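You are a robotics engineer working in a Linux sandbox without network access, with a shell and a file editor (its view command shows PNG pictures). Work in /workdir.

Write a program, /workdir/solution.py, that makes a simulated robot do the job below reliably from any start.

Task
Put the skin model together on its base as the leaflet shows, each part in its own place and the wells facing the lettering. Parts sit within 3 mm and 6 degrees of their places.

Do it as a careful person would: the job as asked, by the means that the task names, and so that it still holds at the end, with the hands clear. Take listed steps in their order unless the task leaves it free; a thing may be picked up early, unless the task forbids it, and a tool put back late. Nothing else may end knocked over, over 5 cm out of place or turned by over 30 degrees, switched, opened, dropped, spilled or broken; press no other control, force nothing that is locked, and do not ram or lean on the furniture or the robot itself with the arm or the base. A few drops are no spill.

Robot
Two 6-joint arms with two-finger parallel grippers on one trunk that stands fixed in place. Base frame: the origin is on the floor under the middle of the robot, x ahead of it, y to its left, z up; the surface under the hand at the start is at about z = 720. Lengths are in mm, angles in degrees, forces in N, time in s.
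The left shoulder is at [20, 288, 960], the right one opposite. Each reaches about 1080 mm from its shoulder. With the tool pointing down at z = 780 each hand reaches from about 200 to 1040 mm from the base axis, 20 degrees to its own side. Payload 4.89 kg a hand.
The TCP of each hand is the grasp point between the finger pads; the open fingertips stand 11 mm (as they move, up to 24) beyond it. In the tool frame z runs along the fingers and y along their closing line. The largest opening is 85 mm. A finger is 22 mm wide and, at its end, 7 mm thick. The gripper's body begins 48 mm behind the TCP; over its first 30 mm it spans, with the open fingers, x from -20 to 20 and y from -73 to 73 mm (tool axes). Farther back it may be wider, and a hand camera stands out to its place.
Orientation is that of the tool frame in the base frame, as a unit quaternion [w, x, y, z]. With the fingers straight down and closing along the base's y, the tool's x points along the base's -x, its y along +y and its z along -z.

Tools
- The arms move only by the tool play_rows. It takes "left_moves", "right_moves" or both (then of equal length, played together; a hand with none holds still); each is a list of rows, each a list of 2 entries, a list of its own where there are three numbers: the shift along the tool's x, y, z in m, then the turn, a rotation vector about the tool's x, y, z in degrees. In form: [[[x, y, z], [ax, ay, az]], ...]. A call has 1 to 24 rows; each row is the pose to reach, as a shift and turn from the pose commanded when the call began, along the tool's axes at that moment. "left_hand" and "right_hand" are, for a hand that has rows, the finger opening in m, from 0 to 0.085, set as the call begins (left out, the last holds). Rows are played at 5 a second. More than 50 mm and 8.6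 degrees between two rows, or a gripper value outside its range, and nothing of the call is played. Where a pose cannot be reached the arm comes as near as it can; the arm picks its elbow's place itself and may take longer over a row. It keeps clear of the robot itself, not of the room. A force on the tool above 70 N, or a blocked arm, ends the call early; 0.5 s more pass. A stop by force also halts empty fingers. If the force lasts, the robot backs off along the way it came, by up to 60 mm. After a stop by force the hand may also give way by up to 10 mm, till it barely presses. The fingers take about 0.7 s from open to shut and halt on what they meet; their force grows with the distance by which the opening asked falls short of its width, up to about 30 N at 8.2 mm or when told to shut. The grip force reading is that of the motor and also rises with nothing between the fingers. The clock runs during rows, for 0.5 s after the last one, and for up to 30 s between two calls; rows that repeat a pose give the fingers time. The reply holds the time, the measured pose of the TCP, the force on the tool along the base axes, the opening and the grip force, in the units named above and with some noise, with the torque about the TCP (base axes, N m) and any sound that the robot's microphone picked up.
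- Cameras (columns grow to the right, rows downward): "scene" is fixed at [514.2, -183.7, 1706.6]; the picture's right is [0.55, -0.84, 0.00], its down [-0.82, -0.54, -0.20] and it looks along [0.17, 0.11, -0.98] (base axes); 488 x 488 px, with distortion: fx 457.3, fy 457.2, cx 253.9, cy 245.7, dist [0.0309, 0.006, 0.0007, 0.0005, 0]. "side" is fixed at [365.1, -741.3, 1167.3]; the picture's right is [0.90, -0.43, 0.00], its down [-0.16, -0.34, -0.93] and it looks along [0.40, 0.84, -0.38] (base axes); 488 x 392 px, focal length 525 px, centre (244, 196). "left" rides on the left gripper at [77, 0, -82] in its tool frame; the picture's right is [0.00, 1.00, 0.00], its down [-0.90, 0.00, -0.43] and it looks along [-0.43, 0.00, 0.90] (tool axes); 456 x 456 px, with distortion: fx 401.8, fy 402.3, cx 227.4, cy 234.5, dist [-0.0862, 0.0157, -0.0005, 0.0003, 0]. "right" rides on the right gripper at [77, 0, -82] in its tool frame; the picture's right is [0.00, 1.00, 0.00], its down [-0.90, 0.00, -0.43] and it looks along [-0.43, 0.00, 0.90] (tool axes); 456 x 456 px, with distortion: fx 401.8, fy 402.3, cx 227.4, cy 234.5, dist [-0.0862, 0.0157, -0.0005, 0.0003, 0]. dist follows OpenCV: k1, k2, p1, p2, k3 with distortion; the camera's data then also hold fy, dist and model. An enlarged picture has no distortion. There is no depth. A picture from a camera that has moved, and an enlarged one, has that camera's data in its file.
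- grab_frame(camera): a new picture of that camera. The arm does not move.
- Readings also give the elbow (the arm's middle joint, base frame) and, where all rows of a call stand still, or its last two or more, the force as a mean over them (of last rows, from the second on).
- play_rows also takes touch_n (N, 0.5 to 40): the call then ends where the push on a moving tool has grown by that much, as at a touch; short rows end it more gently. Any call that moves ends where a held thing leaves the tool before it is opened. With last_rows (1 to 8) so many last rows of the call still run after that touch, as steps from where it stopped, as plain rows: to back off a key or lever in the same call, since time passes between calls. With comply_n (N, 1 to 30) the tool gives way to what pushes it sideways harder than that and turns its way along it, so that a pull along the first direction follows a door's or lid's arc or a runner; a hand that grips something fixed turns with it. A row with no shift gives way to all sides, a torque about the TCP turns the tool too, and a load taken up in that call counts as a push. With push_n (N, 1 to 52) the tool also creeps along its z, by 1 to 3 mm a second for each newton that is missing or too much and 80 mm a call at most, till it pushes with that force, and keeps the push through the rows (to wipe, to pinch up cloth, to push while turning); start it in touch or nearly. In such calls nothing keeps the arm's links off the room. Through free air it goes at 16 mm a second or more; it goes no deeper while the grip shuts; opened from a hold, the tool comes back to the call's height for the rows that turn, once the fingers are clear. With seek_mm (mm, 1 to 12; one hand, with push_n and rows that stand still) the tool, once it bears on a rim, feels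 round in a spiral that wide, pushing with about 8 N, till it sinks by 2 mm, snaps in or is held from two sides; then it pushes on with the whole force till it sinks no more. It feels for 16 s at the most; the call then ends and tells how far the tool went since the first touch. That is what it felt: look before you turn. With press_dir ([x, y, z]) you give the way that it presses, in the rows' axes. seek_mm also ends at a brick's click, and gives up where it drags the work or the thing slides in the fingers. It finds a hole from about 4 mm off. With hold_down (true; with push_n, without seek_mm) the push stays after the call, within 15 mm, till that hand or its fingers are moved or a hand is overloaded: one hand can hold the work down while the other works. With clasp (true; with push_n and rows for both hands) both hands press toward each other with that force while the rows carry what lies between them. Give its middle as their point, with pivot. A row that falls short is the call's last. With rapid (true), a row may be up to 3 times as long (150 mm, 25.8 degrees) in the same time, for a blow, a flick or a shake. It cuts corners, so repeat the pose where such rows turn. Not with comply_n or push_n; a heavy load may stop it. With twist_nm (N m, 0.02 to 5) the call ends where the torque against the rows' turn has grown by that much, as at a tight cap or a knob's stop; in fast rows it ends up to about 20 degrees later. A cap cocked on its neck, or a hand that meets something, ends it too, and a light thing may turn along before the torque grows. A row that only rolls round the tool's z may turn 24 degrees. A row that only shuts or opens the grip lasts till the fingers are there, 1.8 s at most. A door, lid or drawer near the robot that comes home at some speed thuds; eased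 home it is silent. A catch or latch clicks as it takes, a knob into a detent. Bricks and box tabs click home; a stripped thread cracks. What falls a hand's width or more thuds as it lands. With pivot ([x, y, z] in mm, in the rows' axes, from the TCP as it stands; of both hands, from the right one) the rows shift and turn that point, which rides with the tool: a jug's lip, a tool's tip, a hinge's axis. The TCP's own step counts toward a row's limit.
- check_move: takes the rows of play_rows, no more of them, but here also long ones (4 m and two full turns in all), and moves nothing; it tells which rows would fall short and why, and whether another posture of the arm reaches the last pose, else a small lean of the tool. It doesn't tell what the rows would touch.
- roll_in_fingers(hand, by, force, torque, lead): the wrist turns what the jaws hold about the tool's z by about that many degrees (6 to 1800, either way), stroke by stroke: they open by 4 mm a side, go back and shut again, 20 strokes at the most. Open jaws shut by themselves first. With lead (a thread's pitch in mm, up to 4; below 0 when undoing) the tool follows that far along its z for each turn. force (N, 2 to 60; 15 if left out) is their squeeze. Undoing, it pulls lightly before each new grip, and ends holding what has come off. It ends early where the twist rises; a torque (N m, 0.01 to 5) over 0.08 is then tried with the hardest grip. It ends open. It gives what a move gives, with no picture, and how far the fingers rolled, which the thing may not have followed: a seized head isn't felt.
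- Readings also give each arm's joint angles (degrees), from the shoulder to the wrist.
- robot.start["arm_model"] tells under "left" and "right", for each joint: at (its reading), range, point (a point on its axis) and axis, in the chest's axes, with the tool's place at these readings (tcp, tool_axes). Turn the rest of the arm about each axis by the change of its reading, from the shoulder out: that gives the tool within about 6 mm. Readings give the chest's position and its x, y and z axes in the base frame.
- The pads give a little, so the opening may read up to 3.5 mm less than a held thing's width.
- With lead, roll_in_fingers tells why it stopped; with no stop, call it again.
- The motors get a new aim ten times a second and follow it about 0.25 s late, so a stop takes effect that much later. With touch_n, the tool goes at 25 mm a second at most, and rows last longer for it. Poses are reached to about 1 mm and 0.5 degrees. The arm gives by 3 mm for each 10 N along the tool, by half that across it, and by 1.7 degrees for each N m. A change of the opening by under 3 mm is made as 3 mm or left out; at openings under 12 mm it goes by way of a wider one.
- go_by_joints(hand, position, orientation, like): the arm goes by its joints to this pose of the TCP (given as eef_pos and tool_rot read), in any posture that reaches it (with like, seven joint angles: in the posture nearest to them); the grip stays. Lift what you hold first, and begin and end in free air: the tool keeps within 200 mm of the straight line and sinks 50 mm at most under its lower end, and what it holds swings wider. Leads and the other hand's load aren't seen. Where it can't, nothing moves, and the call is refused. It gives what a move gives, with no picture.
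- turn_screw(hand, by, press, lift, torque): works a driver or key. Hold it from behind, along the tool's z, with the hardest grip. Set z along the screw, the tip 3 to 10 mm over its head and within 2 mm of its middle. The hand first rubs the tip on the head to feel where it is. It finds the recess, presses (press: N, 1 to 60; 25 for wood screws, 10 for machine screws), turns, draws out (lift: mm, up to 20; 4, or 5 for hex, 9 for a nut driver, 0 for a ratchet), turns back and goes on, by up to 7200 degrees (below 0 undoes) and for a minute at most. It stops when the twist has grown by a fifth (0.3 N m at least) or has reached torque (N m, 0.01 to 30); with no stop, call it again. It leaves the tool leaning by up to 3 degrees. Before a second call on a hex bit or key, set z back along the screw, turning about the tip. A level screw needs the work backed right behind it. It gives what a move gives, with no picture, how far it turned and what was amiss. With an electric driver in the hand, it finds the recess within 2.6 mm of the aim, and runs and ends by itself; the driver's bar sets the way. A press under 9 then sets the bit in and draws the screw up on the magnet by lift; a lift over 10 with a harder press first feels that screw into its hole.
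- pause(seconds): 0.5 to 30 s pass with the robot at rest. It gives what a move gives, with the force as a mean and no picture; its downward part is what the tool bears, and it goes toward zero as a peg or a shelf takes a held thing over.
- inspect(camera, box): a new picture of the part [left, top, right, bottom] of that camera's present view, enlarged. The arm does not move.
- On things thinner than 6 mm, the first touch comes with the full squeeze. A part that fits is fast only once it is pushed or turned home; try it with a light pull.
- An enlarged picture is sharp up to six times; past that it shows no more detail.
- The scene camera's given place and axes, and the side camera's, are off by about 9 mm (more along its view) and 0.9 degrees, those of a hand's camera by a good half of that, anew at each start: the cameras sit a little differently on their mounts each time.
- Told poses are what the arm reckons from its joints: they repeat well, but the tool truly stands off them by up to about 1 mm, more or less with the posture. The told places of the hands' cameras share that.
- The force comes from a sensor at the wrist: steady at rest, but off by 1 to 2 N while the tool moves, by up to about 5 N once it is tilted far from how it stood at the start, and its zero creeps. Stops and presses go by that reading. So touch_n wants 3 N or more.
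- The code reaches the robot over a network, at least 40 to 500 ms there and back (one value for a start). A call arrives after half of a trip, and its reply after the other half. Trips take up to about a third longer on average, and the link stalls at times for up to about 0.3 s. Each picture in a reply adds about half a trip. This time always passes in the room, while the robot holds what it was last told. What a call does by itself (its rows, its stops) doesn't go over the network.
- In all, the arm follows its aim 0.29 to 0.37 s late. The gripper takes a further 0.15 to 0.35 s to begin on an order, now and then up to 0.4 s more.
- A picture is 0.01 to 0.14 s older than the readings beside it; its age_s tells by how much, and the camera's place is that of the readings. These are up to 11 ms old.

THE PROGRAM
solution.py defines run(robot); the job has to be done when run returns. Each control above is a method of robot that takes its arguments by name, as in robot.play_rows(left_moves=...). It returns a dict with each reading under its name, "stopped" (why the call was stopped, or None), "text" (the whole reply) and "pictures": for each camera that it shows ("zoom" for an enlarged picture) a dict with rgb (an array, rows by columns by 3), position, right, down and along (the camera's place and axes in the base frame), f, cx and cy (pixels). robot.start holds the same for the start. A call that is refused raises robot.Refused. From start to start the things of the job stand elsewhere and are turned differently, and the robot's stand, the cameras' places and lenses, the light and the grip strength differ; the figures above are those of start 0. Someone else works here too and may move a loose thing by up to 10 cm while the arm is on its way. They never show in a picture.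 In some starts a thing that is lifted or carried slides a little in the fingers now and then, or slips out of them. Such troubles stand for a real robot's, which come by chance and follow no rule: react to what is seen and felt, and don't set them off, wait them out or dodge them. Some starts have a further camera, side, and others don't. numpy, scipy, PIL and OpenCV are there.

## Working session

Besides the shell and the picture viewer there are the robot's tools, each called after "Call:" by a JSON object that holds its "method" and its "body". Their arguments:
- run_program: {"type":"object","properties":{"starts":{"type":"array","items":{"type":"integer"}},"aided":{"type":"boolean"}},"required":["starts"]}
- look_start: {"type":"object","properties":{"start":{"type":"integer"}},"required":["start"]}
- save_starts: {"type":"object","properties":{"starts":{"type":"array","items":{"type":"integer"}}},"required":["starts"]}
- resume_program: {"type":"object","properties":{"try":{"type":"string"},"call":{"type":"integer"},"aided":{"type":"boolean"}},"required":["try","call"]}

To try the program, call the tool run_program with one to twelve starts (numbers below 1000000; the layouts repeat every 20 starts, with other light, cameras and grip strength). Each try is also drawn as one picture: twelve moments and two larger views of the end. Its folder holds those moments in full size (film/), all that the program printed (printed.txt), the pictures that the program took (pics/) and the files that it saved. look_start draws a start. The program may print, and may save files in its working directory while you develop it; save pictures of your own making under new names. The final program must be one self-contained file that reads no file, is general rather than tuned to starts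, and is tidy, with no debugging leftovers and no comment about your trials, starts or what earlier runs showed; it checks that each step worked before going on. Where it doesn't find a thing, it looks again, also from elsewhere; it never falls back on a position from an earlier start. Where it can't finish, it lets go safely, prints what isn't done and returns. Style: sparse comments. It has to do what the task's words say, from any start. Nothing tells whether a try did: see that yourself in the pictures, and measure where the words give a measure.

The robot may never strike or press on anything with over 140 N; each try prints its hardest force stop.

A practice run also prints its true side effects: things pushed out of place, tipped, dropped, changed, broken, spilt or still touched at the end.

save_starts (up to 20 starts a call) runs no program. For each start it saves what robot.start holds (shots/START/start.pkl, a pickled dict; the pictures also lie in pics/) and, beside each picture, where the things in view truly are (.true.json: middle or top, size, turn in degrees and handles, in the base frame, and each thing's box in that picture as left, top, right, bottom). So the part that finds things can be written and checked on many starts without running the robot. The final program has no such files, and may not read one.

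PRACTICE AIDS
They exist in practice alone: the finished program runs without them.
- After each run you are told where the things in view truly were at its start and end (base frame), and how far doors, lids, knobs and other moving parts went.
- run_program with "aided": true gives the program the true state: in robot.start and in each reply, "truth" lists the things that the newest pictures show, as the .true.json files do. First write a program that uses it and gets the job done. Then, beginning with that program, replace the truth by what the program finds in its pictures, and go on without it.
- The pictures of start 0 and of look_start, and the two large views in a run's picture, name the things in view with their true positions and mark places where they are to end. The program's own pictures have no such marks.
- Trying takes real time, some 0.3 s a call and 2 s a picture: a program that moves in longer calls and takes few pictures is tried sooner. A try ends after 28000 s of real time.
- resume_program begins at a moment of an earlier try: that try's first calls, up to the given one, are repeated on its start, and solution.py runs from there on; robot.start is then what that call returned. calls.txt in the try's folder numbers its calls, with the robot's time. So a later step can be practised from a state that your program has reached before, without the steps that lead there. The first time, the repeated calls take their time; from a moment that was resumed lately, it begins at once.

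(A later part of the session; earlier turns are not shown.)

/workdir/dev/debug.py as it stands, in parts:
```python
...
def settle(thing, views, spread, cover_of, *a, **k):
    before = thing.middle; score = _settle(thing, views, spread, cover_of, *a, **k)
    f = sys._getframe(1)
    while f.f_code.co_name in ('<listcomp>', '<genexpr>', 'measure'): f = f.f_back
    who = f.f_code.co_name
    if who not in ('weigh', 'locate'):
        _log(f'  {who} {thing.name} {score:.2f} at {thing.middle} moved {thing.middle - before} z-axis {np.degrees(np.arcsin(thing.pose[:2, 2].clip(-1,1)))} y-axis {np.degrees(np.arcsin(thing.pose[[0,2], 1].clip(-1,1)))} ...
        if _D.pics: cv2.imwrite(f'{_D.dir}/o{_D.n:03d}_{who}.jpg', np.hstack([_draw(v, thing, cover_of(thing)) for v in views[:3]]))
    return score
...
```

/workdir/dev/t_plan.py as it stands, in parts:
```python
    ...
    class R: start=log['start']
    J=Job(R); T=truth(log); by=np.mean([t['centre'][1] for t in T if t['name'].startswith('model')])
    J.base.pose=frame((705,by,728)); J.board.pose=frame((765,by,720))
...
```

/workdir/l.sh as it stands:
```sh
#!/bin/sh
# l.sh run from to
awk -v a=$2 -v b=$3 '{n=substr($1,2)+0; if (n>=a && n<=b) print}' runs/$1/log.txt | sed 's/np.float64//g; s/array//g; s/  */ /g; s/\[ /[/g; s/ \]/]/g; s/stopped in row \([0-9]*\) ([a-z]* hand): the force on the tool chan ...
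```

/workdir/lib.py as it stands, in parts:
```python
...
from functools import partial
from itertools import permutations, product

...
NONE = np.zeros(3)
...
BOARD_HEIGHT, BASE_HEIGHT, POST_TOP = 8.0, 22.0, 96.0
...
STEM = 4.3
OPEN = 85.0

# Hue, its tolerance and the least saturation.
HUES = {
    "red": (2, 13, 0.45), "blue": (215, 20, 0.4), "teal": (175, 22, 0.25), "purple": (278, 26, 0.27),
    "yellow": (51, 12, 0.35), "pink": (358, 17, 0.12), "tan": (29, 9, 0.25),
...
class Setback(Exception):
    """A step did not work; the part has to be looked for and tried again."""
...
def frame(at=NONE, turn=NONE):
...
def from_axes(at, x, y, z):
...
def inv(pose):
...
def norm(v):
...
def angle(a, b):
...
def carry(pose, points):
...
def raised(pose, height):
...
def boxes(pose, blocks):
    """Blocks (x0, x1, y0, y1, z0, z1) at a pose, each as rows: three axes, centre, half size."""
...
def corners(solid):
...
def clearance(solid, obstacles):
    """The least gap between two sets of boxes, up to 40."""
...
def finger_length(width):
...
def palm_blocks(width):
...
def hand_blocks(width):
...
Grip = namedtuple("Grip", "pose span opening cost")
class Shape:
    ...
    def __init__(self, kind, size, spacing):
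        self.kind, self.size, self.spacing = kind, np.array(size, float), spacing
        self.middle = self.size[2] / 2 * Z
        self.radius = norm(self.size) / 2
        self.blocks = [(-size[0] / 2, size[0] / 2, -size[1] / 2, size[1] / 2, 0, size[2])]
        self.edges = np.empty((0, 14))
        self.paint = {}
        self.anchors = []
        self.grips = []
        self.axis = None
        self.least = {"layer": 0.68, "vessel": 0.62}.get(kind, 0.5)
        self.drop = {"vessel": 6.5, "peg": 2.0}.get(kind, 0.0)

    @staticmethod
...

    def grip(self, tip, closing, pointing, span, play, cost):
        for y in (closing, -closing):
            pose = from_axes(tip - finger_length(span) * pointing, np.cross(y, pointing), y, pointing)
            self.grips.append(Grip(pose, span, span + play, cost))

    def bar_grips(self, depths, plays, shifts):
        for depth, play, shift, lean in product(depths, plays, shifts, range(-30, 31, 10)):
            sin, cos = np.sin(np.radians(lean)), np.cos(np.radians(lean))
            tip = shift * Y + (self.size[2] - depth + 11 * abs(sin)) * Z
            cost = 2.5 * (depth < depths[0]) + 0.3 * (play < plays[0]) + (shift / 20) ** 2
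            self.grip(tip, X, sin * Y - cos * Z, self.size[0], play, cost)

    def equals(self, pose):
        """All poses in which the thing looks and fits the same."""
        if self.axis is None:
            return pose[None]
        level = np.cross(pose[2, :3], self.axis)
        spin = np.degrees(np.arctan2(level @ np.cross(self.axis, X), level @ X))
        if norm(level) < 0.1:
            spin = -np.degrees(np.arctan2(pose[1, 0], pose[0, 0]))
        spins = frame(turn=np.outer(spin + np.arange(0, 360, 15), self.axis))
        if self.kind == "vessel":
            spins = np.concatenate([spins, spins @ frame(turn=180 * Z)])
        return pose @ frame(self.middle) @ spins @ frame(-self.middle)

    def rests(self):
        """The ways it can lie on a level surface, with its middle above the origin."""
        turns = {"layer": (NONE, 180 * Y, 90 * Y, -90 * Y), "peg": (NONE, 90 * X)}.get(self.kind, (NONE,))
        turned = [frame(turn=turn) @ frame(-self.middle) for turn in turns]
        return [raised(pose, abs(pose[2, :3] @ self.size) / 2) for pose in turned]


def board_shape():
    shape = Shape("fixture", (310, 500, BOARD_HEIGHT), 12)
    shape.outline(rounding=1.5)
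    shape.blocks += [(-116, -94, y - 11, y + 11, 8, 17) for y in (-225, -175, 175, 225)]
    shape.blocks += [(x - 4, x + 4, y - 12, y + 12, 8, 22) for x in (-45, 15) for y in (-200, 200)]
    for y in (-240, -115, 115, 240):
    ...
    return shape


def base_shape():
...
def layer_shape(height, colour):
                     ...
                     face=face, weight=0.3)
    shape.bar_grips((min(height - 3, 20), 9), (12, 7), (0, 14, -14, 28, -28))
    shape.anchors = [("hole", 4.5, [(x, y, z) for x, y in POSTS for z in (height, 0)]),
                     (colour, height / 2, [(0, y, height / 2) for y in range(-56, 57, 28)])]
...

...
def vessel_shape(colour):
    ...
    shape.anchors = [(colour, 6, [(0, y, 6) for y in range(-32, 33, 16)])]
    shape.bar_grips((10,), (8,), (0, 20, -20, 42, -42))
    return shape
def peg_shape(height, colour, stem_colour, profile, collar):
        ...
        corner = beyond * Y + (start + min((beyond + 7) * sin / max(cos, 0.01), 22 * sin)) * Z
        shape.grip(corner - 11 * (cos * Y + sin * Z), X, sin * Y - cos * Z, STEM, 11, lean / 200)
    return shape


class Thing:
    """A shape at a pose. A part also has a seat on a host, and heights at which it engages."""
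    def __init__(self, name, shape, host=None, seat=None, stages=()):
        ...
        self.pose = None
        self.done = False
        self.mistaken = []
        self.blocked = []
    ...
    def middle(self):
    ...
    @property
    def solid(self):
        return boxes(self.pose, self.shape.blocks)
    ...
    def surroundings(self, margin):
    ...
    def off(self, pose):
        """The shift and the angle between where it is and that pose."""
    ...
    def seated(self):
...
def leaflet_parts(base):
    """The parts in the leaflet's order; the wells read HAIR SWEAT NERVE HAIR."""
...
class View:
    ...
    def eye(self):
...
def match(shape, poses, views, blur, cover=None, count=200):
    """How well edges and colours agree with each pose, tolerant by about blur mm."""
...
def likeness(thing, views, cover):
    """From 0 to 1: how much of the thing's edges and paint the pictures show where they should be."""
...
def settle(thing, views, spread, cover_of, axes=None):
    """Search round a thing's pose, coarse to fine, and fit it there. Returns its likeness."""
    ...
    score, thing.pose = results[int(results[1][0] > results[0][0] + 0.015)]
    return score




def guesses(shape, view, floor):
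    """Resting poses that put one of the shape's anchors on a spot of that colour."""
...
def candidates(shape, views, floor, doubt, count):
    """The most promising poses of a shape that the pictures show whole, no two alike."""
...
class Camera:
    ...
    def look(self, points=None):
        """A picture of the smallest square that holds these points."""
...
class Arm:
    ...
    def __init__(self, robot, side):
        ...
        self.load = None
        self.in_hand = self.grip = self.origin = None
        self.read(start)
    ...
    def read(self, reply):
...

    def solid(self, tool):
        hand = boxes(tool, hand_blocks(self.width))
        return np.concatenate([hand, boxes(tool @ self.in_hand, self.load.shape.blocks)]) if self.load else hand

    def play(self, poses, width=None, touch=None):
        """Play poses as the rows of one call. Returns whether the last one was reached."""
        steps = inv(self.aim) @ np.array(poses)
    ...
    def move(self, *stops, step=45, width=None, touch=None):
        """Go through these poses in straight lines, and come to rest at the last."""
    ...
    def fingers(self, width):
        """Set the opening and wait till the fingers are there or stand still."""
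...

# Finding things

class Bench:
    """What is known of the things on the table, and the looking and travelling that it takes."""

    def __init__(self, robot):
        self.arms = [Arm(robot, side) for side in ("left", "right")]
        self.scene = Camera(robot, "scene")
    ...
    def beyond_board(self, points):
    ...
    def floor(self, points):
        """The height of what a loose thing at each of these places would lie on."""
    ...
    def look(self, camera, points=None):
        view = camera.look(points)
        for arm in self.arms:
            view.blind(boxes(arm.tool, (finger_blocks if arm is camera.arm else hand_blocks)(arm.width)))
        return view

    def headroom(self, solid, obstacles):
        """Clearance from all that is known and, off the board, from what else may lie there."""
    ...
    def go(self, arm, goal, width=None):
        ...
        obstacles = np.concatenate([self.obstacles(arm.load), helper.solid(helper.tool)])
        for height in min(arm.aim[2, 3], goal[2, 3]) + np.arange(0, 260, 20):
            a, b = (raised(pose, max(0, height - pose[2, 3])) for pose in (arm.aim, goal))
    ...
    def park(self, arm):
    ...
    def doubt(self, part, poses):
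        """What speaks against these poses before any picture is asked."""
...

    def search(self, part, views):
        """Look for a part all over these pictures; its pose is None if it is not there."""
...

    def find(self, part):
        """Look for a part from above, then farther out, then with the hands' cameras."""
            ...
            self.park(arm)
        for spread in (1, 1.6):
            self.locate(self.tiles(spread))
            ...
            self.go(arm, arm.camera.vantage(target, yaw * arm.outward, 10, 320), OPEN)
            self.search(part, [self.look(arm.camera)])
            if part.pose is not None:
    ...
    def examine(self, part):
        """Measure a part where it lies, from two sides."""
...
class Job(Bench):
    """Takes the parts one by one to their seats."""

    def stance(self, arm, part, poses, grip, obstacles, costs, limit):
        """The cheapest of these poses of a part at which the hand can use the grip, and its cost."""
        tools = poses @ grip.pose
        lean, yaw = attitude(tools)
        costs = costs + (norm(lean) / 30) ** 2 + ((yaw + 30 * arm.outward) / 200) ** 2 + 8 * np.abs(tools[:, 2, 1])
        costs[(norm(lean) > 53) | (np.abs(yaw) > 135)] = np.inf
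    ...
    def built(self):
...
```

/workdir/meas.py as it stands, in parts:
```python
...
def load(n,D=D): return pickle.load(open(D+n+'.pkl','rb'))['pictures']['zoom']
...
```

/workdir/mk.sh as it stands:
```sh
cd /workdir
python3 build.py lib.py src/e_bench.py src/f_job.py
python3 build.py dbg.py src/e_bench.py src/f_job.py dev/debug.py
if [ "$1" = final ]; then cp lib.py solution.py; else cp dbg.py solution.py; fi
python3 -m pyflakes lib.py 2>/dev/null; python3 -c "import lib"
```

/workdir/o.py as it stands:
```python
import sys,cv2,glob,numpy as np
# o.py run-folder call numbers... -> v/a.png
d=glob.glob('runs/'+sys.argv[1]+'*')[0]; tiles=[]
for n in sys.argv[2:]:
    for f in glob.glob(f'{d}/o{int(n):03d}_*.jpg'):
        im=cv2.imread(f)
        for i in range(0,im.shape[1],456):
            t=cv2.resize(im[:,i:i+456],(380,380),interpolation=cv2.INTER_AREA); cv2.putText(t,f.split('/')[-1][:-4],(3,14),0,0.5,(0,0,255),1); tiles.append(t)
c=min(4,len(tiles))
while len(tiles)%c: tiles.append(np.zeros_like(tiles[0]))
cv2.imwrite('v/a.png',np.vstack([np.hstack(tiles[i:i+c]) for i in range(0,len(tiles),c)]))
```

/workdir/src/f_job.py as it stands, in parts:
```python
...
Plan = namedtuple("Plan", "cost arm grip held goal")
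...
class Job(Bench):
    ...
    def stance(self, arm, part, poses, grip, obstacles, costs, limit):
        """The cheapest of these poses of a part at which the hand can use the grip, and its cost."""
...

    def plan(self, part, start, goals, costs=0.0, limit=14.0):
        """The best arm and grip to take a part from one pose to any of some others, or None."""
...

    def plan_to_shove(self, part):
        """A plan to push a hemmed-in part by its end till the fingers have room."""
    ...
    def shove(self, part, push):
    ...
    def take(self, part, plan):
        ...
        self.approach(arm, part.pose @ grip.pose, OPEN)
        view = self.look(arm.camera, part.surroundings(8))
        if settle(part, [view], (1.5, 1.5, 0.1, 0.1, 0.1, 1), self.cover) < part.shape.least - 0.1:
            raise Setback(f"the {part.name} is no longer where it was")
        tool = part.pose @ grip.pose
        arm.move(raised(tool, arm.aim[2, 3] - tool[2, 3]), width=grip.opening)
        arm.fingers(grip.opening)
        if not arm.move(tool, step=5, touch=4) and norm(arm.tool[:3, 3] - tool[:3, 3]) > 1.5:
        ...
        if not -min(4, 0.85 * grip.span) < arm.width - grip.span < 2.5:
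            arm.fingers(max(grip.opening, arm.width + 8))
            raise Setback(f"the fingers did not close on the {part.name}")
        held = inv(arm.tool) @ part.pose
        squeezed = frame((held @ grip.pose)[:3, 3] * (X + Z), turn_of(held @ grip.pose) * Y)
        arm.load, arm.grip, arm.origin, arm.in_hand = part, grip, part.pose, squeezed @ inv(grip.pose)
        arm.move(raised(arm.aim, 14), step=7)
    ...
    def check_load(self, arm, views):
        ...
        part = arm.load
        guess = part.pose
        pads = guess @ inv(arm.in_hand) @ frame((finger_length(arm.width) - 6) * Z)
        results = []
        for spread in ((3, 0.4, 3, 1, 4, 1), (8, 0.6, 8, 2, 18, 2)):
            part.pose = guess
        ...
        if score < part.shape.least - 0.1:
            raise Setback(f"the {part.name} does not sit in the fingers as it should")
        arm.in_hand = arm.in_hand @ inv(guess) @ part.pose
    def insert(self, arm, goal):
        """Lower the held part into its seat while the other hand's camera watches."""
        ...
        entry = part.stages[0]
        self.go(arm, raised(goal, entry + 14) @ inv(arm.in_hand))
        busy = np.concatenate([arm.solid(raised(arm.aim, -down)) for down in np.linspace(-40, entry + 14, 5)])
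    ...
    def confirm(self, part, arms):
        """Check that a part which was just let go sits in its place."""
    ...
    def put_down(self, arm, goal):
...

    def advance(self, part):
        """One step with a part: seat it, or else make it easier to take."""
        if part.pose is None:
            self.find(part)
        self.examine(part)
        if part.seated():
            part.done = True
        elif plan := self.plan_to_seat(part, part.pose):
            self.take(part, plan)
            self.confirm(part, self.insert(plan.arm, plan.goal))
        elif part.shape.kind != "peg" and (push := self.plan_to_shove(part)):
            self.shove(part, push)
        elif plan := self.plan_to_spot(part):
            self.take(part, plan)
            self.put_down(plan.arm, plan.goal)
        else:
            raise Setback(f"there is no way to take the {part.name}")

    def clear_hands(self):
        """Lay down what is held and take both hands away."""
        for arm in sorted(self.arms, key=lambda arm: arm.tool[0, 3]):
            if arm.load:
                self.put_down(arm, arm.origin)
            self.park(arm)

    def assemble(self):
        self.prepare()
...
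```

View /workdir/v/a.png

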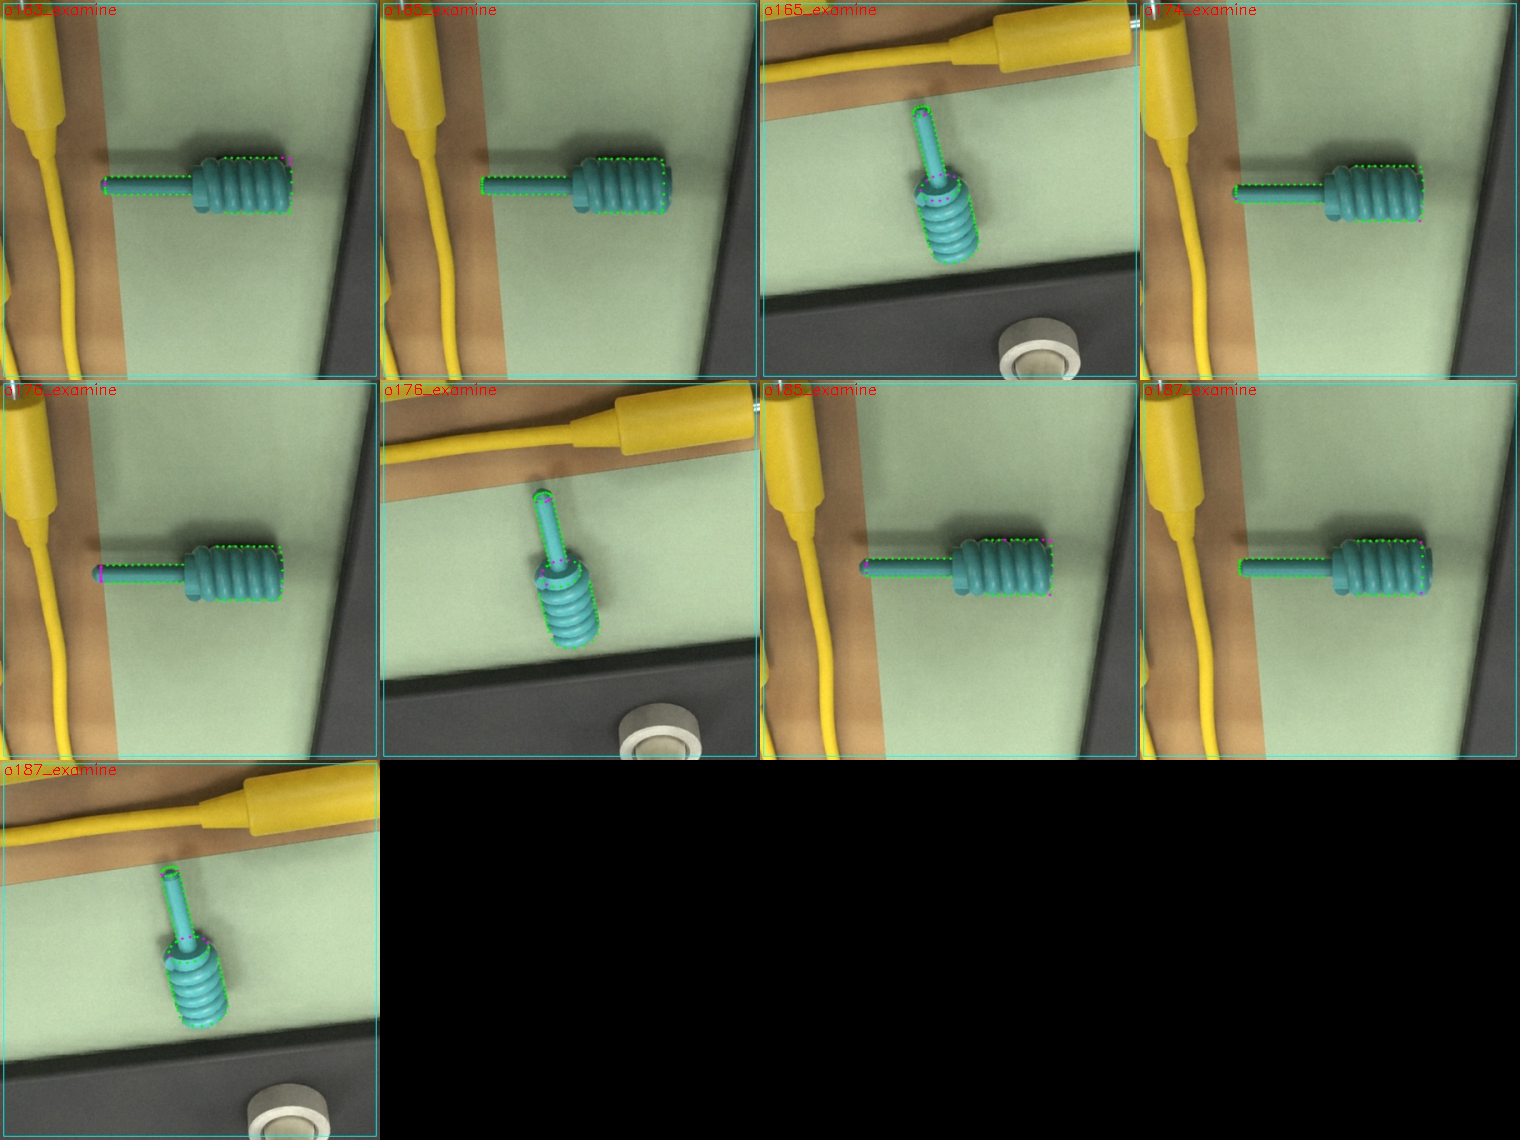

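```bash
cd /workdir && cat > dev/troubles.py <<'EOF'
import sys,glob,pickle,re,numpy as np
np.set_printoptions(precision=1,suppress=True)
names=('fat layer','dermis layer','epidermis layer','model artery','model vein','sweat gland','nerve ending')
for d in sorted(sum((glob.glob(f'/workdir/runs/{a}*') for a in sys.argv[1:]),[]),key=lambda d:int(d.split('start')[1])):
    out=[]; L=open(d+'/log.txt').read().split('\n'); low={}
    for l in L:
        m=re.match(r'\[(\d+) \d+s\]\s+(\w+) ([a-z ]+) ([\d.]+) at \[(.*?)\] moved \[(.*?)\] z-axis \[(.*?)\]',l)
        if m:
            mv=np.array(m[6].split(),float); z=np.array(m[7].split(),float)
            if m[2]=='check_load' and (np.abs(mv).max()>3.5 or np.abs(z).max()>3): out.append(f'{m[1]} slide {m[3]} {mv} {z}')
            if m[2] in('check_load','confirm','take') and float(m[4])<0.72: out.append(f'{m[1]} low {m[2]} {m[3]} {m[4]}')
        if 'SETBACK' in l or 'Error' in l: out.append(l[:90])
    print(d.split('/')[-1],L[-2].split(']')[0][1:],'|','; '.join(out))
EOF
python3 dev/troubles.py 013 014; for r in 1 2 3 4 7 9; do grep -E "take |search" runs/014_start$r/log.txt | sed -E 's/.*(take|search) ([a-z ]+) [^[]*\[([^]]*)\].*/\1 \2 \3/' | awk '{k=$2; x=$(NF-2); y=$(NF-1); if ($1=="search" && !(k in X)) {X[k]=x;Y[k]=y} else if ((x-X[k])^2+(y-Y[k])^2>36) print "'$r'",$0,"from",X[k],Y[k]}'; done;  grep -h "^\[3[0-9] .*search" runs/014_start3/log.txt runs/014_start7/log.txt | cut -c1-70
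```

```text
013_start0 341 641s | [282 536s] SETBACK the epidermis is not where it was seen; [300 575s] SETBACK the epidermis is not where it was seen
014_start1 283 480s | 129 slide dermis [-0.1 -0.5 -6.1] [-0.3  0.4]
014_start2 287 492s | 
014_start3 303 609s | 190 low take nerve ending 0.70; 200 low check_load nerve ending 0.66
014_start4 300 503s | [177 299s] SETBACK the nerve ending slipped out of the fingers
014_start7 282 596s | 
014_start9 344 694s | [45 106s] SETBACK the fat layer slipped out of the fingers; 152 slide dermis [ 0.   0.  -5.3] [-0.4  0.5]; [165 333s] SETBACK there is no way to take the sweat gland; [176 350s] SETBACK there is no way to take the sweat gland; 218 slide sweat gland [  0.1  -1.  -10.2] [-0.3  0.4]
1 take fat layer 858.2 271.  740.5 from , 271.1,
1 take epidermis 800.7 196.6 734.5 from 799.7, 90.1,
2 take fat layer 880.1 210.2 740.7 from 210. ,
2 take vein  750.7 -160.   741.3 from , -160.8,
2 take right hair  660.5 -184.9  762.  from -185. ,
3 take vein  750.3 -209.9  742.9 from , -212.7,
3 take epidermis 800.9  95.3 735.3 from 800.6, -9.5,
4 take left hair  660.  -185.   761.6 from , -185.8,
4 take epidermis 801.1 145.8 734.5 from 800.6, 39.7,
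7 take nerve ending 618.8 176.  748.6 from 176. ,
7 take epidermis 801.  144.7 734.5 from 800.5, 39.5,
9 take sweat gland 525.2 -69.5 741.6 from 676.4, -199.8,
9 take epidermis 802.3 195.  734.2 from 800.1, 88.8,
[32 55s] search fat layer (array([869.8, 120.1, 744.1]), np.float64(1.
[32 55s] search artery (array([752.2, 190.8, 736.1]), np.float64(1.0))
[32 55s] search vein (array([ 752. , -212.7,  734.7]), np.float64(1.0)
[32 55s] search dermis (array([ 873.7, -179.5,  748.2]), np.float64(1.
[32 55s] search sweat gland (array([ 666.4, -161.3,  752. ]), np.float
[32 55s] search nerve ending (array([606.9, 288.4, 741.6]), np.float64
[32 55s] search left hair (array([ 660.1, -235.1,  762.7]), np.float64
[32 55s] search right hair (array([660.5, 215.4, 762.9]), np.float64(1
[32 55s] search epidermis (array([800.6,  -9.5, 738.2]), np.float64(1.
[32 57s] search fat layer (array([869.5, 169.4, 742.8]), np.float64(1.
[32 57s] search artery (array([751.5, 242.7, 735.8]), np.float64(1.0))
[32 57s] search vein (array([ 752.6, -160.1,  732.8]), np.float64(1.0)
[32 57s] search dermis (array([ 899.9, -152.1,  747.9]), np.float64(1.
[32 57s] search sweat gland (array([ 697.7, -196.7,  750.2]), np.float
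[32 57s] search nerve ending (array([619.1, 176. , 748. ]), np.float64
[32 57s] search left hair (array([660.1, 265.3, 761.7]), np.float64(1.
[32 57s] search right hair (array([ 660.5, -185.1,  761.9]), np.float6
[32 57s] search epidermis (array([800.5,  39.5, 737.2]), np.float64(1.
```

```bash
cd /workdir && ./l.sh 014_start3 184 212 | grep -v play; python3 o.py 014_start3 188 190 200 $(ls runs/014_start3 | grep confirm | sed -n '6p;9p' | cut -c2-4) $(ls runs/014_start3 | grep check_load | tail -4 | head -1| cut -c2-4)
```

```text
[186 361s] examine nerve ending 0.77 at [605.4 288.2 742.1] moved [-1.5 -0.2 0.5] z-axis [2.1 -0.2] err [-0.6 0.2 2.1] true yaw -168.0 tilt 0
[188 365s] examine nerve ending 0.73 at [606.5 288.3 741.1] moved [1 0.1 -1.] z-axis [0.2 -0.5] err [0.5 0.3 1.1] true yaw -168.0 tilt 0
[188 365s] plan_to_seat nerve ending 0.9 left grip [0 0 49.7] open 15.3 pick [0.5 0.2] -60 place [-0.1 -0.3] -90 at [682.5 -23.5 790.1] cpu 0.0
[190 368s] take nerve ending 0.70 at [606.3 288.4 741.1] moved [-0.1 0.1 0.] z-axis [0.2 -0.5] err [0.3 0.4 1.1] true yaw -168.0 tilt 0
[200 387s] check_load nerve ending 0.66 at [681.4 -24 848.] moved [0 -0.6 -0.2] z-axis [-0.6 -0.3] err [-0.6 -0 0.] true yaw 161.0 tilt 1
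[208 401s] confirm nerve ending 0.79 at [682 -24 808.6] moved [-0.4 -0.5 0.5] z-axis [0.3 0.1] err [-0 0 0.6] true yaw 162.0 tilt 0
[209 406s] advance nerve ending done=True (([-0.4, -0.5, 0.5]), (0.5648073754022126)) cpu 1.4
[212 412s] examine left hair 0.89 at [660.5 -234.9 762.9] moved [0.4 0.2 0.2] z-axis [-1.2 0.3] err [0.5 0.1 0.9] true yaw -90.0 tilt 0
```

View /workdir/v/a.png

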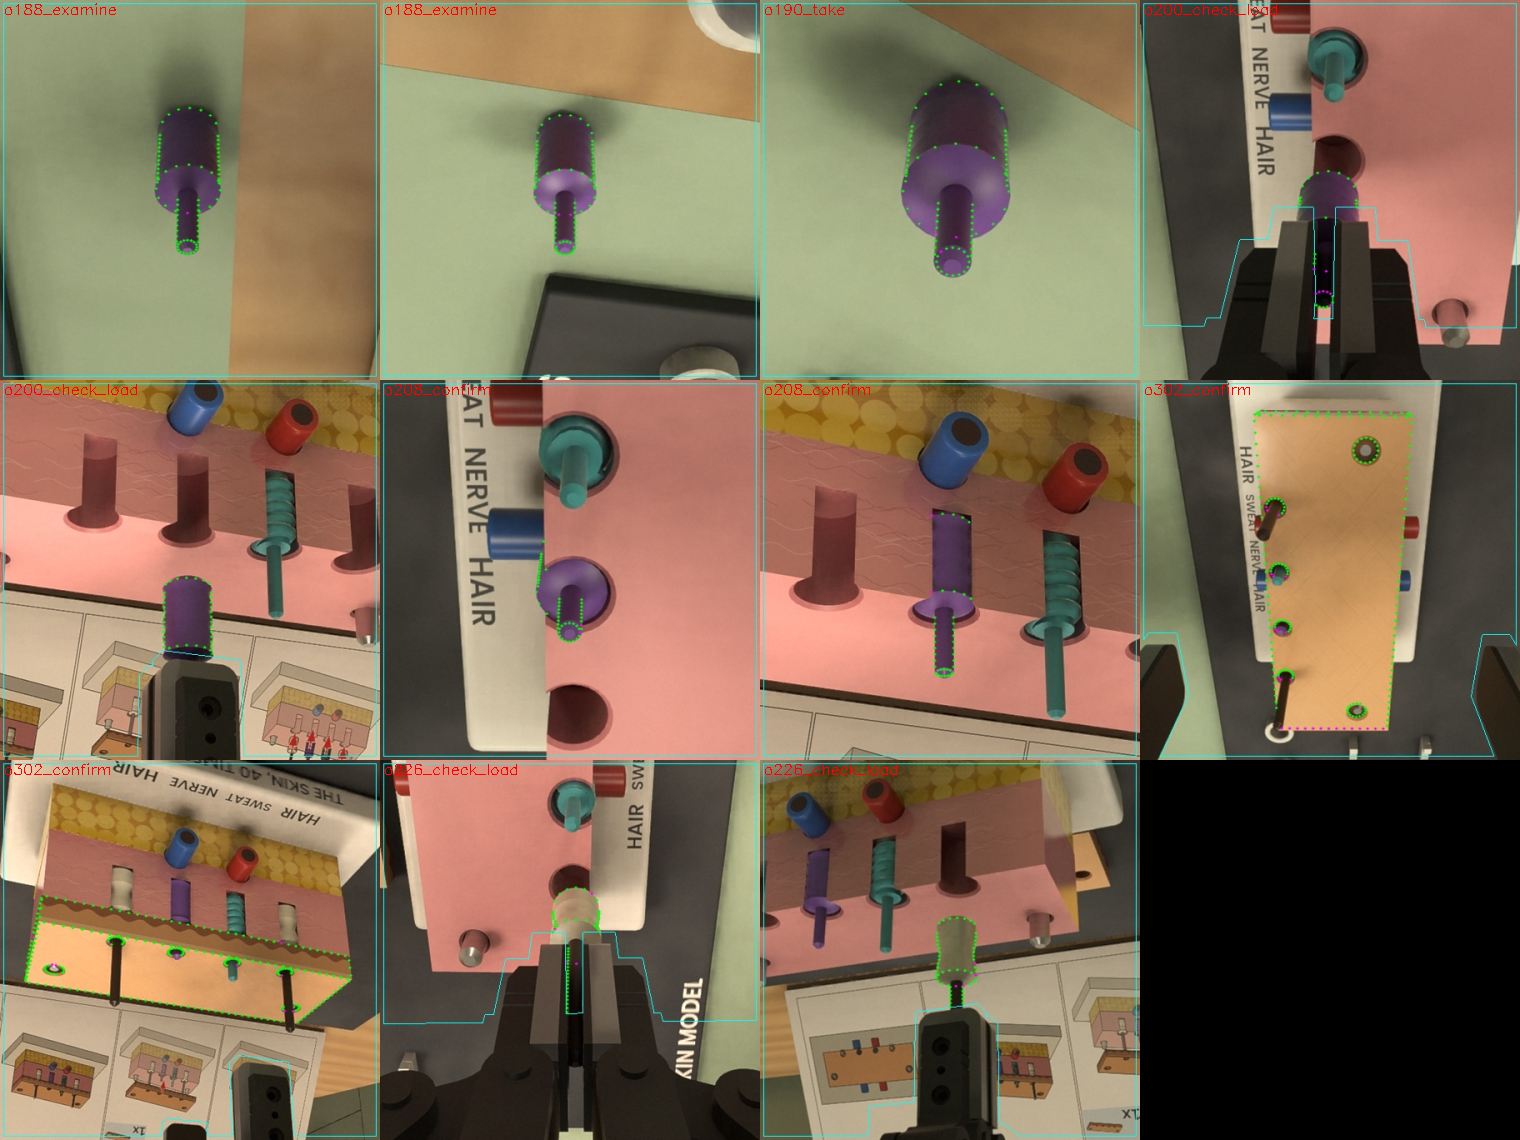

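```bash
cd /workdir && cp -r src src_v1 && python3 - <<'EOF'
def sub(p, a, b, n=1):
    s=open(p).read(); assert s.count(a)>=1, (p,a); open(p,'w').write(s.replace(a,b) if n==0 else s.replace(a,b,n))
def span(p, a, b, new):
    s=open(p).read(); i=s.index(a); j=s.index(b,i) if b else len(s); open(p,'w').write(s[:i]+new+s[j:])
A,B,C,D,E,F=['src/'+n+'.py' for n in 'a_geom b_shapes c_vision d_arm e_bench f_job'.split()]
sub(A,'"purple": (278, 26, 0.27)','"purple": (290, 34, 0.25)')
sub(A,'OPEN = 85.0\n','OPEN = 85.0\nSAG = 12.0\nTRIES = 12\n')

span(B,'    def grip(self','    def equals(','''    def grip(self, tip, closing, pointing, span, play, cost):
        for y in (closing, -closing):
            pose = from_axes(tip - finger_length(span) * pointing, np.cross(y, pointing), y, pointing)
            if clearance(boxes(pose, palm_blocks(span)), boxes(np.eye(4), self.blocks)) > 4:
                self.grips.append(Grip(pose, span, span + play, cost))

    def bar_grips(self, faces, depths, plays, shifts, leans):
        """Grips across a long thing, from above these faces."""
        for face, depth, play, shift, lean in product(faces, depths, plays, shifts, np.radians(leans)):
            sin, cos, closing = np.sin(lean), np.cos(lean), np.cross(Y, face)
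            tip = self.middle + shift * Y + (abs(self.size @ face) / 2 - depth + 11 * abs(sin)) * face
            cost = 2.5 * (depth < depths[0]) + 0.3 * (play < plays[0]) + (shift / 20) ** 2
            self.grip(tip, closing, sin * Y - cos * face, abs(self.size @ closing), play, cost)

''')
span(B,'    def rests(self','def board_shape','''    def rests(self):
        """The ways it can lie on a level surface, the most handy first, with its middle above the origin."""
        turns = (NONE, 90 * X, -90 * X, 180 * Y, 90 * Y, -90 * Y)[:{"layer": 6, "peg": 2}.get(self.kind, 1)]
        turned = [frame(turn=turn) @ frame(-self.middle) for turn in turns]
        return [raised(pose, abs(pose[2, :3] @ self.size) / 2) for pose in turned]


''')
sub(B,'''    shape.bar_grips((min(height - 3, 20), 9), (12, 7), (0, 14, -14, 28, -28))
''','''    deep = min(height - 3, 20)
    shape.bar_grips([Z], (deep, 8), (12, 7), (0, 14, -14, 28, -28), (0, 15, -15, 30, -30))
    shape.bar_grips([Z, -Z, X, -X], [deep], [12], (0, 28, -28), (0, 45, -45))
''')
sub(B,'shape.bar_grips((10,), (8,), (0, 20, -20, 42, -42))','shape.bar_grips([Z], [10], [8], (0, 20, -20, 42, -42), range(-30, 31, 10))')
sub(B,'''STEM, 11, lean / 200)
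''','''STEM, 11, lean / 200)
    shape.grip(5 * Y + 11 * Z, X, Y, 14, 10, 1)
    for shift in (0, 6, -6):
        shape.grip(5 * Y + shift * X + shape.middle, Z, Y, height, 10, 2 + abs(shift) / 6)
''')
sub(B,'''        self.least = {"layer": 0.68, "vessel": 0.62}.get(kind, 0.5)
        self.drop = {"vessel": 6.5, "peg": 2.0}.get(kind, 0.0)
''','''        self.least = {"layer": 0.68, "vessel": 0.62}.get(kind, 0.54)
        self.drop = {"vessel": 6.5, "peg": 4.0}.get(kind, 0.0)
''')
sub(B,'''        self.done = False
''','''        self.done = self.lost = False
        self.tries = 0
''')
sub(C,'''    return score




def guesses''','''    return score


def guesses''')
sub(D,'self.in_hand = self.grip = self.origin = None','self.in_hand = self.grip = None')
span(D,'    def solid(self','    def play(','''    def solid(self, tool):
        """The room that the hand takes, with its load and some way for that to sag."""
        loads = [raised(tool @ self.in_hand, -sag) for sag in (0, SAG) if self.load]
        return np.concatenate([boxes(tool, hand_blocks(self.width))] + [boxes(at, self.load.shape.blocks) for at in loads])

''')
sub(E,'for height in min(arm.aim[2, 3], goal[2, 3]) + np.arange(0, 260, 20):','for height in max(arm.aim[2, 3], goal[2, 3]) + np.r_[0:220:15, -30:-150:-30]:')
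sub(E,'''    def headroom(self''','''    def measure(self, part, views, spreads, axes=None):
        """Fit a part, farther and farther from where it should be, till it matches well. Returns its likeness."""
        guess, results = part.pose, []
        for order, spread in enumerate(spreads):
            part.pose = guess
            results.append((settle(part, views, spread, self.cover, axes) - 0.01 * order, part.pose))
            if results[-1][0] > part.shape.least + 0.2:
                break
        score, part.pose = max(results, key=lambda result: result[0])
        return score

    def headroom(self''')
span(E,'    def search(self','    def find(self','''    def search(self, part, views, spreads):
        """Look for a part all over these pictures; its pose is None if it is not there."""
        shape = part.shape
        results = [(shape.least, None)]

        def weigh(poses):
            for part.pose in poses:
                results.append((self.measure(part, views, spreads) - self.doubt(part, part.pose), part.pose))
            part.pose = max(results, key=lambda result: result[0])[1]

        seats = [p.goal for p in self.parts if p.host is part.host and p.host.done and not p.done]
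        weigh([*candidates(shape, views, self.floor, partial(self.doubt, part), 6), *seats])
        if part.pose is not None and shape.kind == "layer":
            weigh(part.pose @ frame(shape.middle, 180 * np.eye(3)) @ frame(-shape.middle))

    def locate(self, views):
        """Check on the loose parts, and search for those that are not where they were."""
        loose = [part for part in self.parts if not part.done]
        for part in loose:
            if part.lost or part.pose is None or self.measure(part, views, [STILL]) < part.shape.least + 0.1:
                part.pose = None
        for part in loose:
            if part.pose is None:
                self.search(part, views, [LEVEL, ASKEW] if part.lost else [LEVEL])

''')
sub(E,'''        for arm in self.arms:
            self.park(arm)
        for spread in (1, 1.6):''','''        for spread in (1, 1.6):''')
sub(E,'self.search(part, [self.look(arm.camera)])','self.search(part, [self.look(arm.camera)], [LEVEL, ASKEW])')
span(E,'            guess = part.pose\n            for spread in ((4, 4',None,'''            if self.measure(part, views, [LEVEL, ASKEW, ASKEW]) < part.shape.least:
                part.mistaken.append(place)
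                raise Setback(f"the {part.name} is not where it was seen")
        part.done = part.seated()
        gap = corners(boxes(part.shape.equals(part.pose)[0], part.shape.blocks))[..., 2].min()
        gap -= self.floor(part.middle[None])[0]
        if abs(gap) < 3:
            part.pose = raised(part.pose, -gap)
'''.replace('[LEVEL, ASKEW, ASKEW]','[LEVEL, ASKEW]'))
sub(E,'''# Finding things

''','''# Finding things

# How far a part may be from where it is thought to be: along and round x, y and z.
STILL, LEVEL, ASKEW = (1, 1, 1, 0.3, 0.3, 1), (3.5, 3.5, 3, 1.5, 1.5, 4), (10, 10, 12, 15, 15, 15)


''')

span(F,'    def plan(self','    def plan_to_shove(','''    def plan(self, part, start, goals, costs, limit):
        """The best arm and grip to take a part from one pose to any of some others, or None."""
        obstacles, starts, best = self.obstacles(part), part.shape.equals(start), None
        nearest = min(norm(arm.shoulder - start[:3, 3]) for arm in self.arms)
        for grip, arm in product(sorted(part.shape.grips, key=lambda grip: grip.cost), self.arms):
            cost = grip.cost + (norm(arm.shoulder - start[:3, 3]) - nearest) / 100
            taking, held = self.stance(arm, part, starts, grip, obstacles, cost, limit)
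            if held is not None:
                total, goal = self.stance(arm, part, goals, grip, obstacles, taking + costs(goals @ grip.pose), limit)
                if goal is not None:
                    limit, best = total, Plan(total, arm, grip, held, goal)
        return best

    def plan_to_seat(self, part, start, limit=14.0):
        def costs(tools):
            # Upright and, on a peg, with the jaws' flat side to the front, where the other hand watches from.
            sideways = np.abs(tools[:, :3, 1] @ self.base.pose[:3, 1]) * (part.shape.kind == "peg")
            return 3 * sideways + 99 * (angle(tools[:, :3, 2], -Z) > 33)

        return self.plan(part, start, part.shape.equals(raised(part.goal, part.shape.drop)), costs, limit)

    def spots(self, part):
        """Sets of poses in which a part would lie free, the most handy first."""
        shape, obstacles = part.shape, self.obstacles(part)
        grid = carry(self.board.pose, list(product(range(-280, 121, 40), range(-160, 161, 40), [0])))
        grid[:, 2] = self.floor(grid)
        deep, wide = shape.size[0] / 2 + 40, shape.radius + 25
        free = [at for at in grid if at[2] < self.table + BOARD_HEIGHT + 1 and norm(at - part.middle) > 30
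                and clearance(boxes(frame(at), [(-deep, deep, -wide, wide, 3, 120)]), obstacles) > 1
                and abs(self.beyond_board(at)) > deep]
        free.sort(key=lambda at: norm(at - part.middle) + at[0])
        for rest, at in product(shape.rests(), free[:4]):
            yield np.concatenate([shape.equals(frame(at, yaw * Z) @ rest) for yaw in (0, 180)])

    def plan_to_spot(self, part):
        plans = (self.plan(part, part.pose, goals, lambda tools: 0.0, 20.0) for goals in self.spots(part))
        return next(filter(None, plans), None)

''')
span(F,'        view = self.look(arm.camera, part.surroundings(8))','        arm.move(raised(tool, arm.aim','''        view = self.look(arm.camera, part.surroundings(8))
        score = self.measure(part, [view], [(1.5, 1.5, 0.1, 0.1, 0.1, 1), (10, 10, 0.1, 0.1, 0.1, 10)])
        if score < part.shape.least - 0.1 or norm(part.off(plan.held)[0]) > 5:
            raise Setback(f"the {part.name} is no longer where it was")
        tool = part.pose @ grip.pose
''')
sub(F,'''            arm.fingers(max(grip.opening, arm.width + 8))
''','''            arm.fingers(max(grip.opening, arm.width + 8))
            part.mistaken.append(part.middle)
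''')
sub(F,'arm.load, arm.grip, arm.origin, arm.in_hand = part, grip, part.pose, squeezed @ inv(grip.pose)','arm.load, arm.grip, arm.in_hand = part, grip, squeezed @ inv(grip.pose)\n        part.mistaken, part.blocked = [], []')
span(F,'        results = []\n        for spread in ((3, 0.4','            raise Setback(f"the {part.name} does not sit','''        spreads = [(3, 0.4, 3, 1, 4, 1), (3, 0.4, 9, 1, 5, 1), (8, 0.6, 8, 2, 18, 2)]
        if self.measure(part, views, spreads, pads) < part.shape.least - 0.12:
''')
sub(F,'entry + 14','entry + SAG + 8',0)
span(F,'    def advance(self',None,'''    def advance(self, part):
        """One step with a part: seat it, or else make it easier to take."""
        if part.lost or part.pose is None:
            self.clear_hands()
            self.find(part)
            part.lost = False
        self.examine(part)
        if part.done:
            return
        exposed = [p for p in self.parts if p.done and p.shape.kind != "layer" and p.host is self.top()]
        in_the_way = any(clearance(part.solid, p.solid) < 4 for p in exposed) and part.shape.kind == "layer"
        if self.shaken and exposed and not in_the_way:
            self.shaken = False
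            for other in exposed:
                other.done = False
        elif not in_the_way and (plan := self.plan_to_seat(part, part.pose)):
            self.take(part, plan)
            self.confirm(part, self.insert(plan.arm, plan.goal))
        elif part.shape.kind != "peg" and not in_the_way and (push := self.plan_to_shove(part)):
            self.shove(part, push)
        elif plan := self.plan_to_spot(part):
            self.take(part, plan)
            self.put_down(plan.arm, plan.goal)
        else:
            raise Setback(f"there is no way to take the {part.name}")
''')
EOF
sed -n '/def put_down/,$p' src/f_job.py | head -12
```

```text
    def put_down(self, arm, goal):
        part = arm.load
        above = goal @ inv(arm.in_hand)
        while self.headroom(arm.solid(above), self.obstacles(part)) < 9:
            above = raised(above, 5)
        self.go(arm, above)
        arm.move(raised(goal, -6) @ inv(arm.in_hand), step=4, touch=3)
        self.release(arm)

    def advance(self, part):
        """One step with a part: seat it, or else make it easier to take."""
        if part.lost or part.pose is None:
```

```bash
cd /workdir && cat > ed.py <<'EOF'
def sub(p, a, b, n=1):
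    s=open(p).read(); assert s.count(a)>=1, (p,a); open(p,'w').write(s.replace(a,b) if n==0 else s.replace(a,b,n))
def span(p, a, b, new):
    s=open(p).read(); i=s.index(a); j=s.index(b,i) if b else len(s); open(p,'w').write(s[:i]+new+s[j:])
A,B,C,D,E,F=['/workdir/src/'+n+'.py' for n in 'a_geom b_shapes c_vision d_arm e_bench f_job'.split()]
G='/workdir/dev/debug.py'
EOF
python3 - <<'EOF'
from ed import *
span(F,'    def advance(self',None,'''    def advance(self, part):
        """One step with a part: seat it, or else make it easier to take."""
        if part.lost or part.pose is None:
            self.clear_hands()
            self.find(part)
        self.examine(part)
        if part.done:
            return
        uncovered = list(takewhile(lambda thing: thing.shape.axis is not None, reversed(self.built())))
        on_top = part.shape.kind == "layer" and any(clearance(part.solid, thing.solid) < 4 for thing in uncovered)
        if self.shaken and not on_top:
            self.shaken = False
            for thing in uncovered:
                thing.done = False
        elif not on_top and (plan := self.plan_to_seat(part, part.pose)):
            self.take(part, plan)
            self.shaken = True
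            self.confirm(part, self.insert(plan.arm, plan.goal))
            self.shaken = not part.done
        elif not on_top and part.shape.kind != "peg" and (push := self.plan_to_shove(part)):
            self.shove(part, push)
        elif plan := self.plan_to_spot(part):
            self.take(part, plan)
            self.put_down(plan.arm, plan.goal)
        else:
            raise Setback(f"there is no way to take the {part.name}")

    def clear_hands(self):
        """Lay down what is held, if need be right below the hand, and take both hands away."""
        for arm in sorted(self.arms, key=lambda arm: (arm.load is not None, arm.tool[0, 3])):
            if part := arm.load:
                obstacles = self.obstacles(part)
                goals = (self.stance(arm, part, poses, arm.grip, obstacles, 0.0, 20.0)[1] for poses in self.spots(part))
                below = raised(part.pose, self.table - part.middle[2])
                self.put_down(arm, next((goal for goal in goals if goal is not None), below))
            self.park(arm)

    def attempt(self, step, times=1):
        for _ in range(times):
            try:
                step()
                return True
            except (Setback, self.robot.Refused) as setback:
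                print(f"Setback: {setback}.")
        return False

    def missing(self):
        return [part for part in self.parts if not part.done]

    def assemble(self):
        if self.attempt(self.prepare, times=3):
            while self.missing() and (part := self.missing()[0]).tries < TRIES:
                part.tries += 1
                part.lost = not self.attempt(partial(self.advance, part))


def run(robot):
    job = Job(robot)
    try:
        job.assemble()
    finally:
        if not job.attempt(job.clear_hands, times=3):
            print("The hands could not be taken clear.")
        names = ", ".join(part.name for part in job.missing())
        print(f"Not in place: {names}." if names else "The skin model is put together.")
''')
sub(F,'if self.shaken and not on_top:','if self.shaken and uncovered and not on_top:')
sub(F,'''    """Takes the parts one by one to their seats."""
''','''    """Takes the parts one by one to their seats."""

    def __init__(self, robot):
        super().__init__(robot)
        self.robot = robot
        self.shaken = False
''')
sub(A,'import permutations, product','import permutations, product, takewhile')
sub(G,"while f.f_code.co_name in","while f.f_code.co_name in")
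sub('dev/t_plan.py',"J=Job(R)","J=Job(R)")
EOF
sh mk.sh && cd dev && time python3 t_plan.py 0 9 2 | cut -c1-170; python3 -c "
from util import *
t=time.time(); P=leaflet_parts(Thing('b',base_shape())); print(time.time()-t,[(p.name,len(p.shape.grips)) for p in P])"
```

```text
== 0
   fat layer 0.4 left grip [ 0.   0.  25.9] open 68.0 pick [-0. -0.] -90 place [-0. -0.] -90 at [705. -10. 750.] 0.0s
   artery 1.5 left grip [ 0.   0.  26.3] open 20.0 pick [-0. -0.] 0 place [ 0. -0.] -0 at [705.    6.  776.3] 0.1s
   vein 1.5 right grip [ 0.   0.  26.3] open 20.0 pick [-0. -0.] 0 place [ 0. -0.] -0 at [705.  -26.  776.3] 0.1s
   dermis 0.6 right grip [ 0.   0.  35.9] open 68.0 pick [-0.  0.] 92 place [-0.  0.] 90 at [705. -10. 776.] 0.1s
   sweat gland 0.6 right grip [ 0.   0.  49.7] open 15.3 pick [-0.  0.] 45 place [-0.  0.] 90 at [682.5   4.  792. ] 0.1s
   nerve ending 0.6 left grip [ 0.   0.  49.7] open 15.3 pick [ 0. -0.] -30 place [-0. -0.] -90 at [682.5 -24.  792. ] 0.0s
   left hair 0.1 left grip [ 0.   0.  60.2] open 15.3 pick [ 0. -0.] -30 place [-0. -0.] -90 at [682.5  32.  792. ] 0.0s
   right hair 0.1 right grip [ 0.   0.  60.2] open 15.3 pick [0. 0.] 30 place [-0.  0.] 90 at [682.5 -52.  792. ] 0.0s
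   epidermis none 0.4s
     shove ('left', array([804.3,  85. , 754.2]), array([804.3, -28. , 757.2]), (array([-0.,  8.,  0.]), np.float64(-89.99999999999999))) 2.3s
== 2
   fat layer 0.6 left grip [ 0.   0.  25.9] open 68.0 pick [0. 0.] 83 place [-0. -0.] -90 at [705.  40. 750.] 0.1s
   artery 1.5 left grip [ 0.   0.  26.3] open 20.0 pick [-0. -0.] 0 place [ 0. -0.] -0 at [705.   56.  776.3] 0.1s
   vein 1.5 right grip [ 0.   0.  26.3] open 20.0 pick [-0. -0.] 0 place [ 0. -0.] -0 at [705.   24.  776.3] 0.1s
   dermis 0.2 right grip [ 0.   0.  35.9] open 68.0 pick [-0.  0.] 90 place [-0.  0.] 90 at [705.  40. 776.] 0.0s
   sweat gland 0.6 right grip [ 0.   0.  49.7] open 15.3 pick [0. 0.] 30 place [-0.  0.] 90 at [682.5  54.  792. ] 0.0s
   nerve ending 0.6 left grip [ 0.   0.  49.7] open 15.3 pick [ 0. -0.] -30 place [-0. -0.] -90 at [682.5  26.  792. ] 0.0s
   left hair 0.1 left grip [ 0.   0.  60.2] open 15.3 pick [ 0. -0.] -30 place [-0. -0.] -90 at [682.5  82.  792. ] 0.0s
   right hair 0.1 right grip [ 0.   0.  60.2] open 15.3 pick [0. 0.] 30 place [-0.  0.] 90 at [682.5  -2.  792. ] 0.0s
   epidermis 1.1 left grip [ 0.   0.  22.9] open 68.0 pick [ 0. -0.] -0 place [-0. -0.] -90 at [705.  40. 812.] 0.1s
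== 9
   fat layer 0.4 left grip [ 0.   0.  25.9] open 68.0 pick [-0. -0.] -90 place [-0. -0.] -90 at [705.  90. 750.] 0.0s
   artery 1.5 left grip [ 0.   0.  26.3] open 20.0 pick [-0. -0.] 0 place [ 0. -0.] -0 at [705.  106.  776.3] 0.1s
   vein 1.5 right grip [ 0.   0.  26.3] open 20.0 pick [-0. -0.] 0 place [ 0. -0.] -0 at [705.   74.  776.3] 0.1s
   dermis 0.2 left grip [ 0.   0.  35.9] open 68.0 pick [-0. -0.] -81 place [-0. -0.] -90 at [705.  90. 776.] 0.0s
   sweat gland none 0.1s
     spot 8.2 right grip [  0.  -20.1  46. ] open 15.3 pick [40.  0.] 90 place [-25.   43.3] 30 at [485. -70. 720.] 0.2s
   nerve ending 0.6 left grip [ 0.   0.  49.7] open 15.3 pick [ 0. -0.] -30 place [-0. -0.] -90 at [682.5  76.  792. ] 0.0s
   left hair 0.1 left grip [ 0.   0.  60.2] open 15.3 pick [ 0. -0.] -30 place [-0. -0.] -90 at [682.5 132.  792. ] 0.0s
   right hair 0.1 right grip [ 0.   0.  60.2] open 15.3 pick [0. 0.] 30 place [-0.  0.] 90 at [682.5  48.  792. ] 0.0s
   epidermis none 0.4s
     shove ('left', array([804.3,  -5. , 754.2]), array([804.3, 108. , 757.2]), (array([ 0.,  8., -0.]), np.float64(89.99999999999999))) 2.1s
0.2505464553833008 [('fat layer', 272), ('artery', 70), ('vein', 70), ('dermis', 272), ('sweat gland', 20), ('nerve ending', 20), ('left hair', 20), ('right hair', 20), ('epidermis', 272)]
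real	0m7.008s
user	0m6.821s
sys	0m0.123s
```

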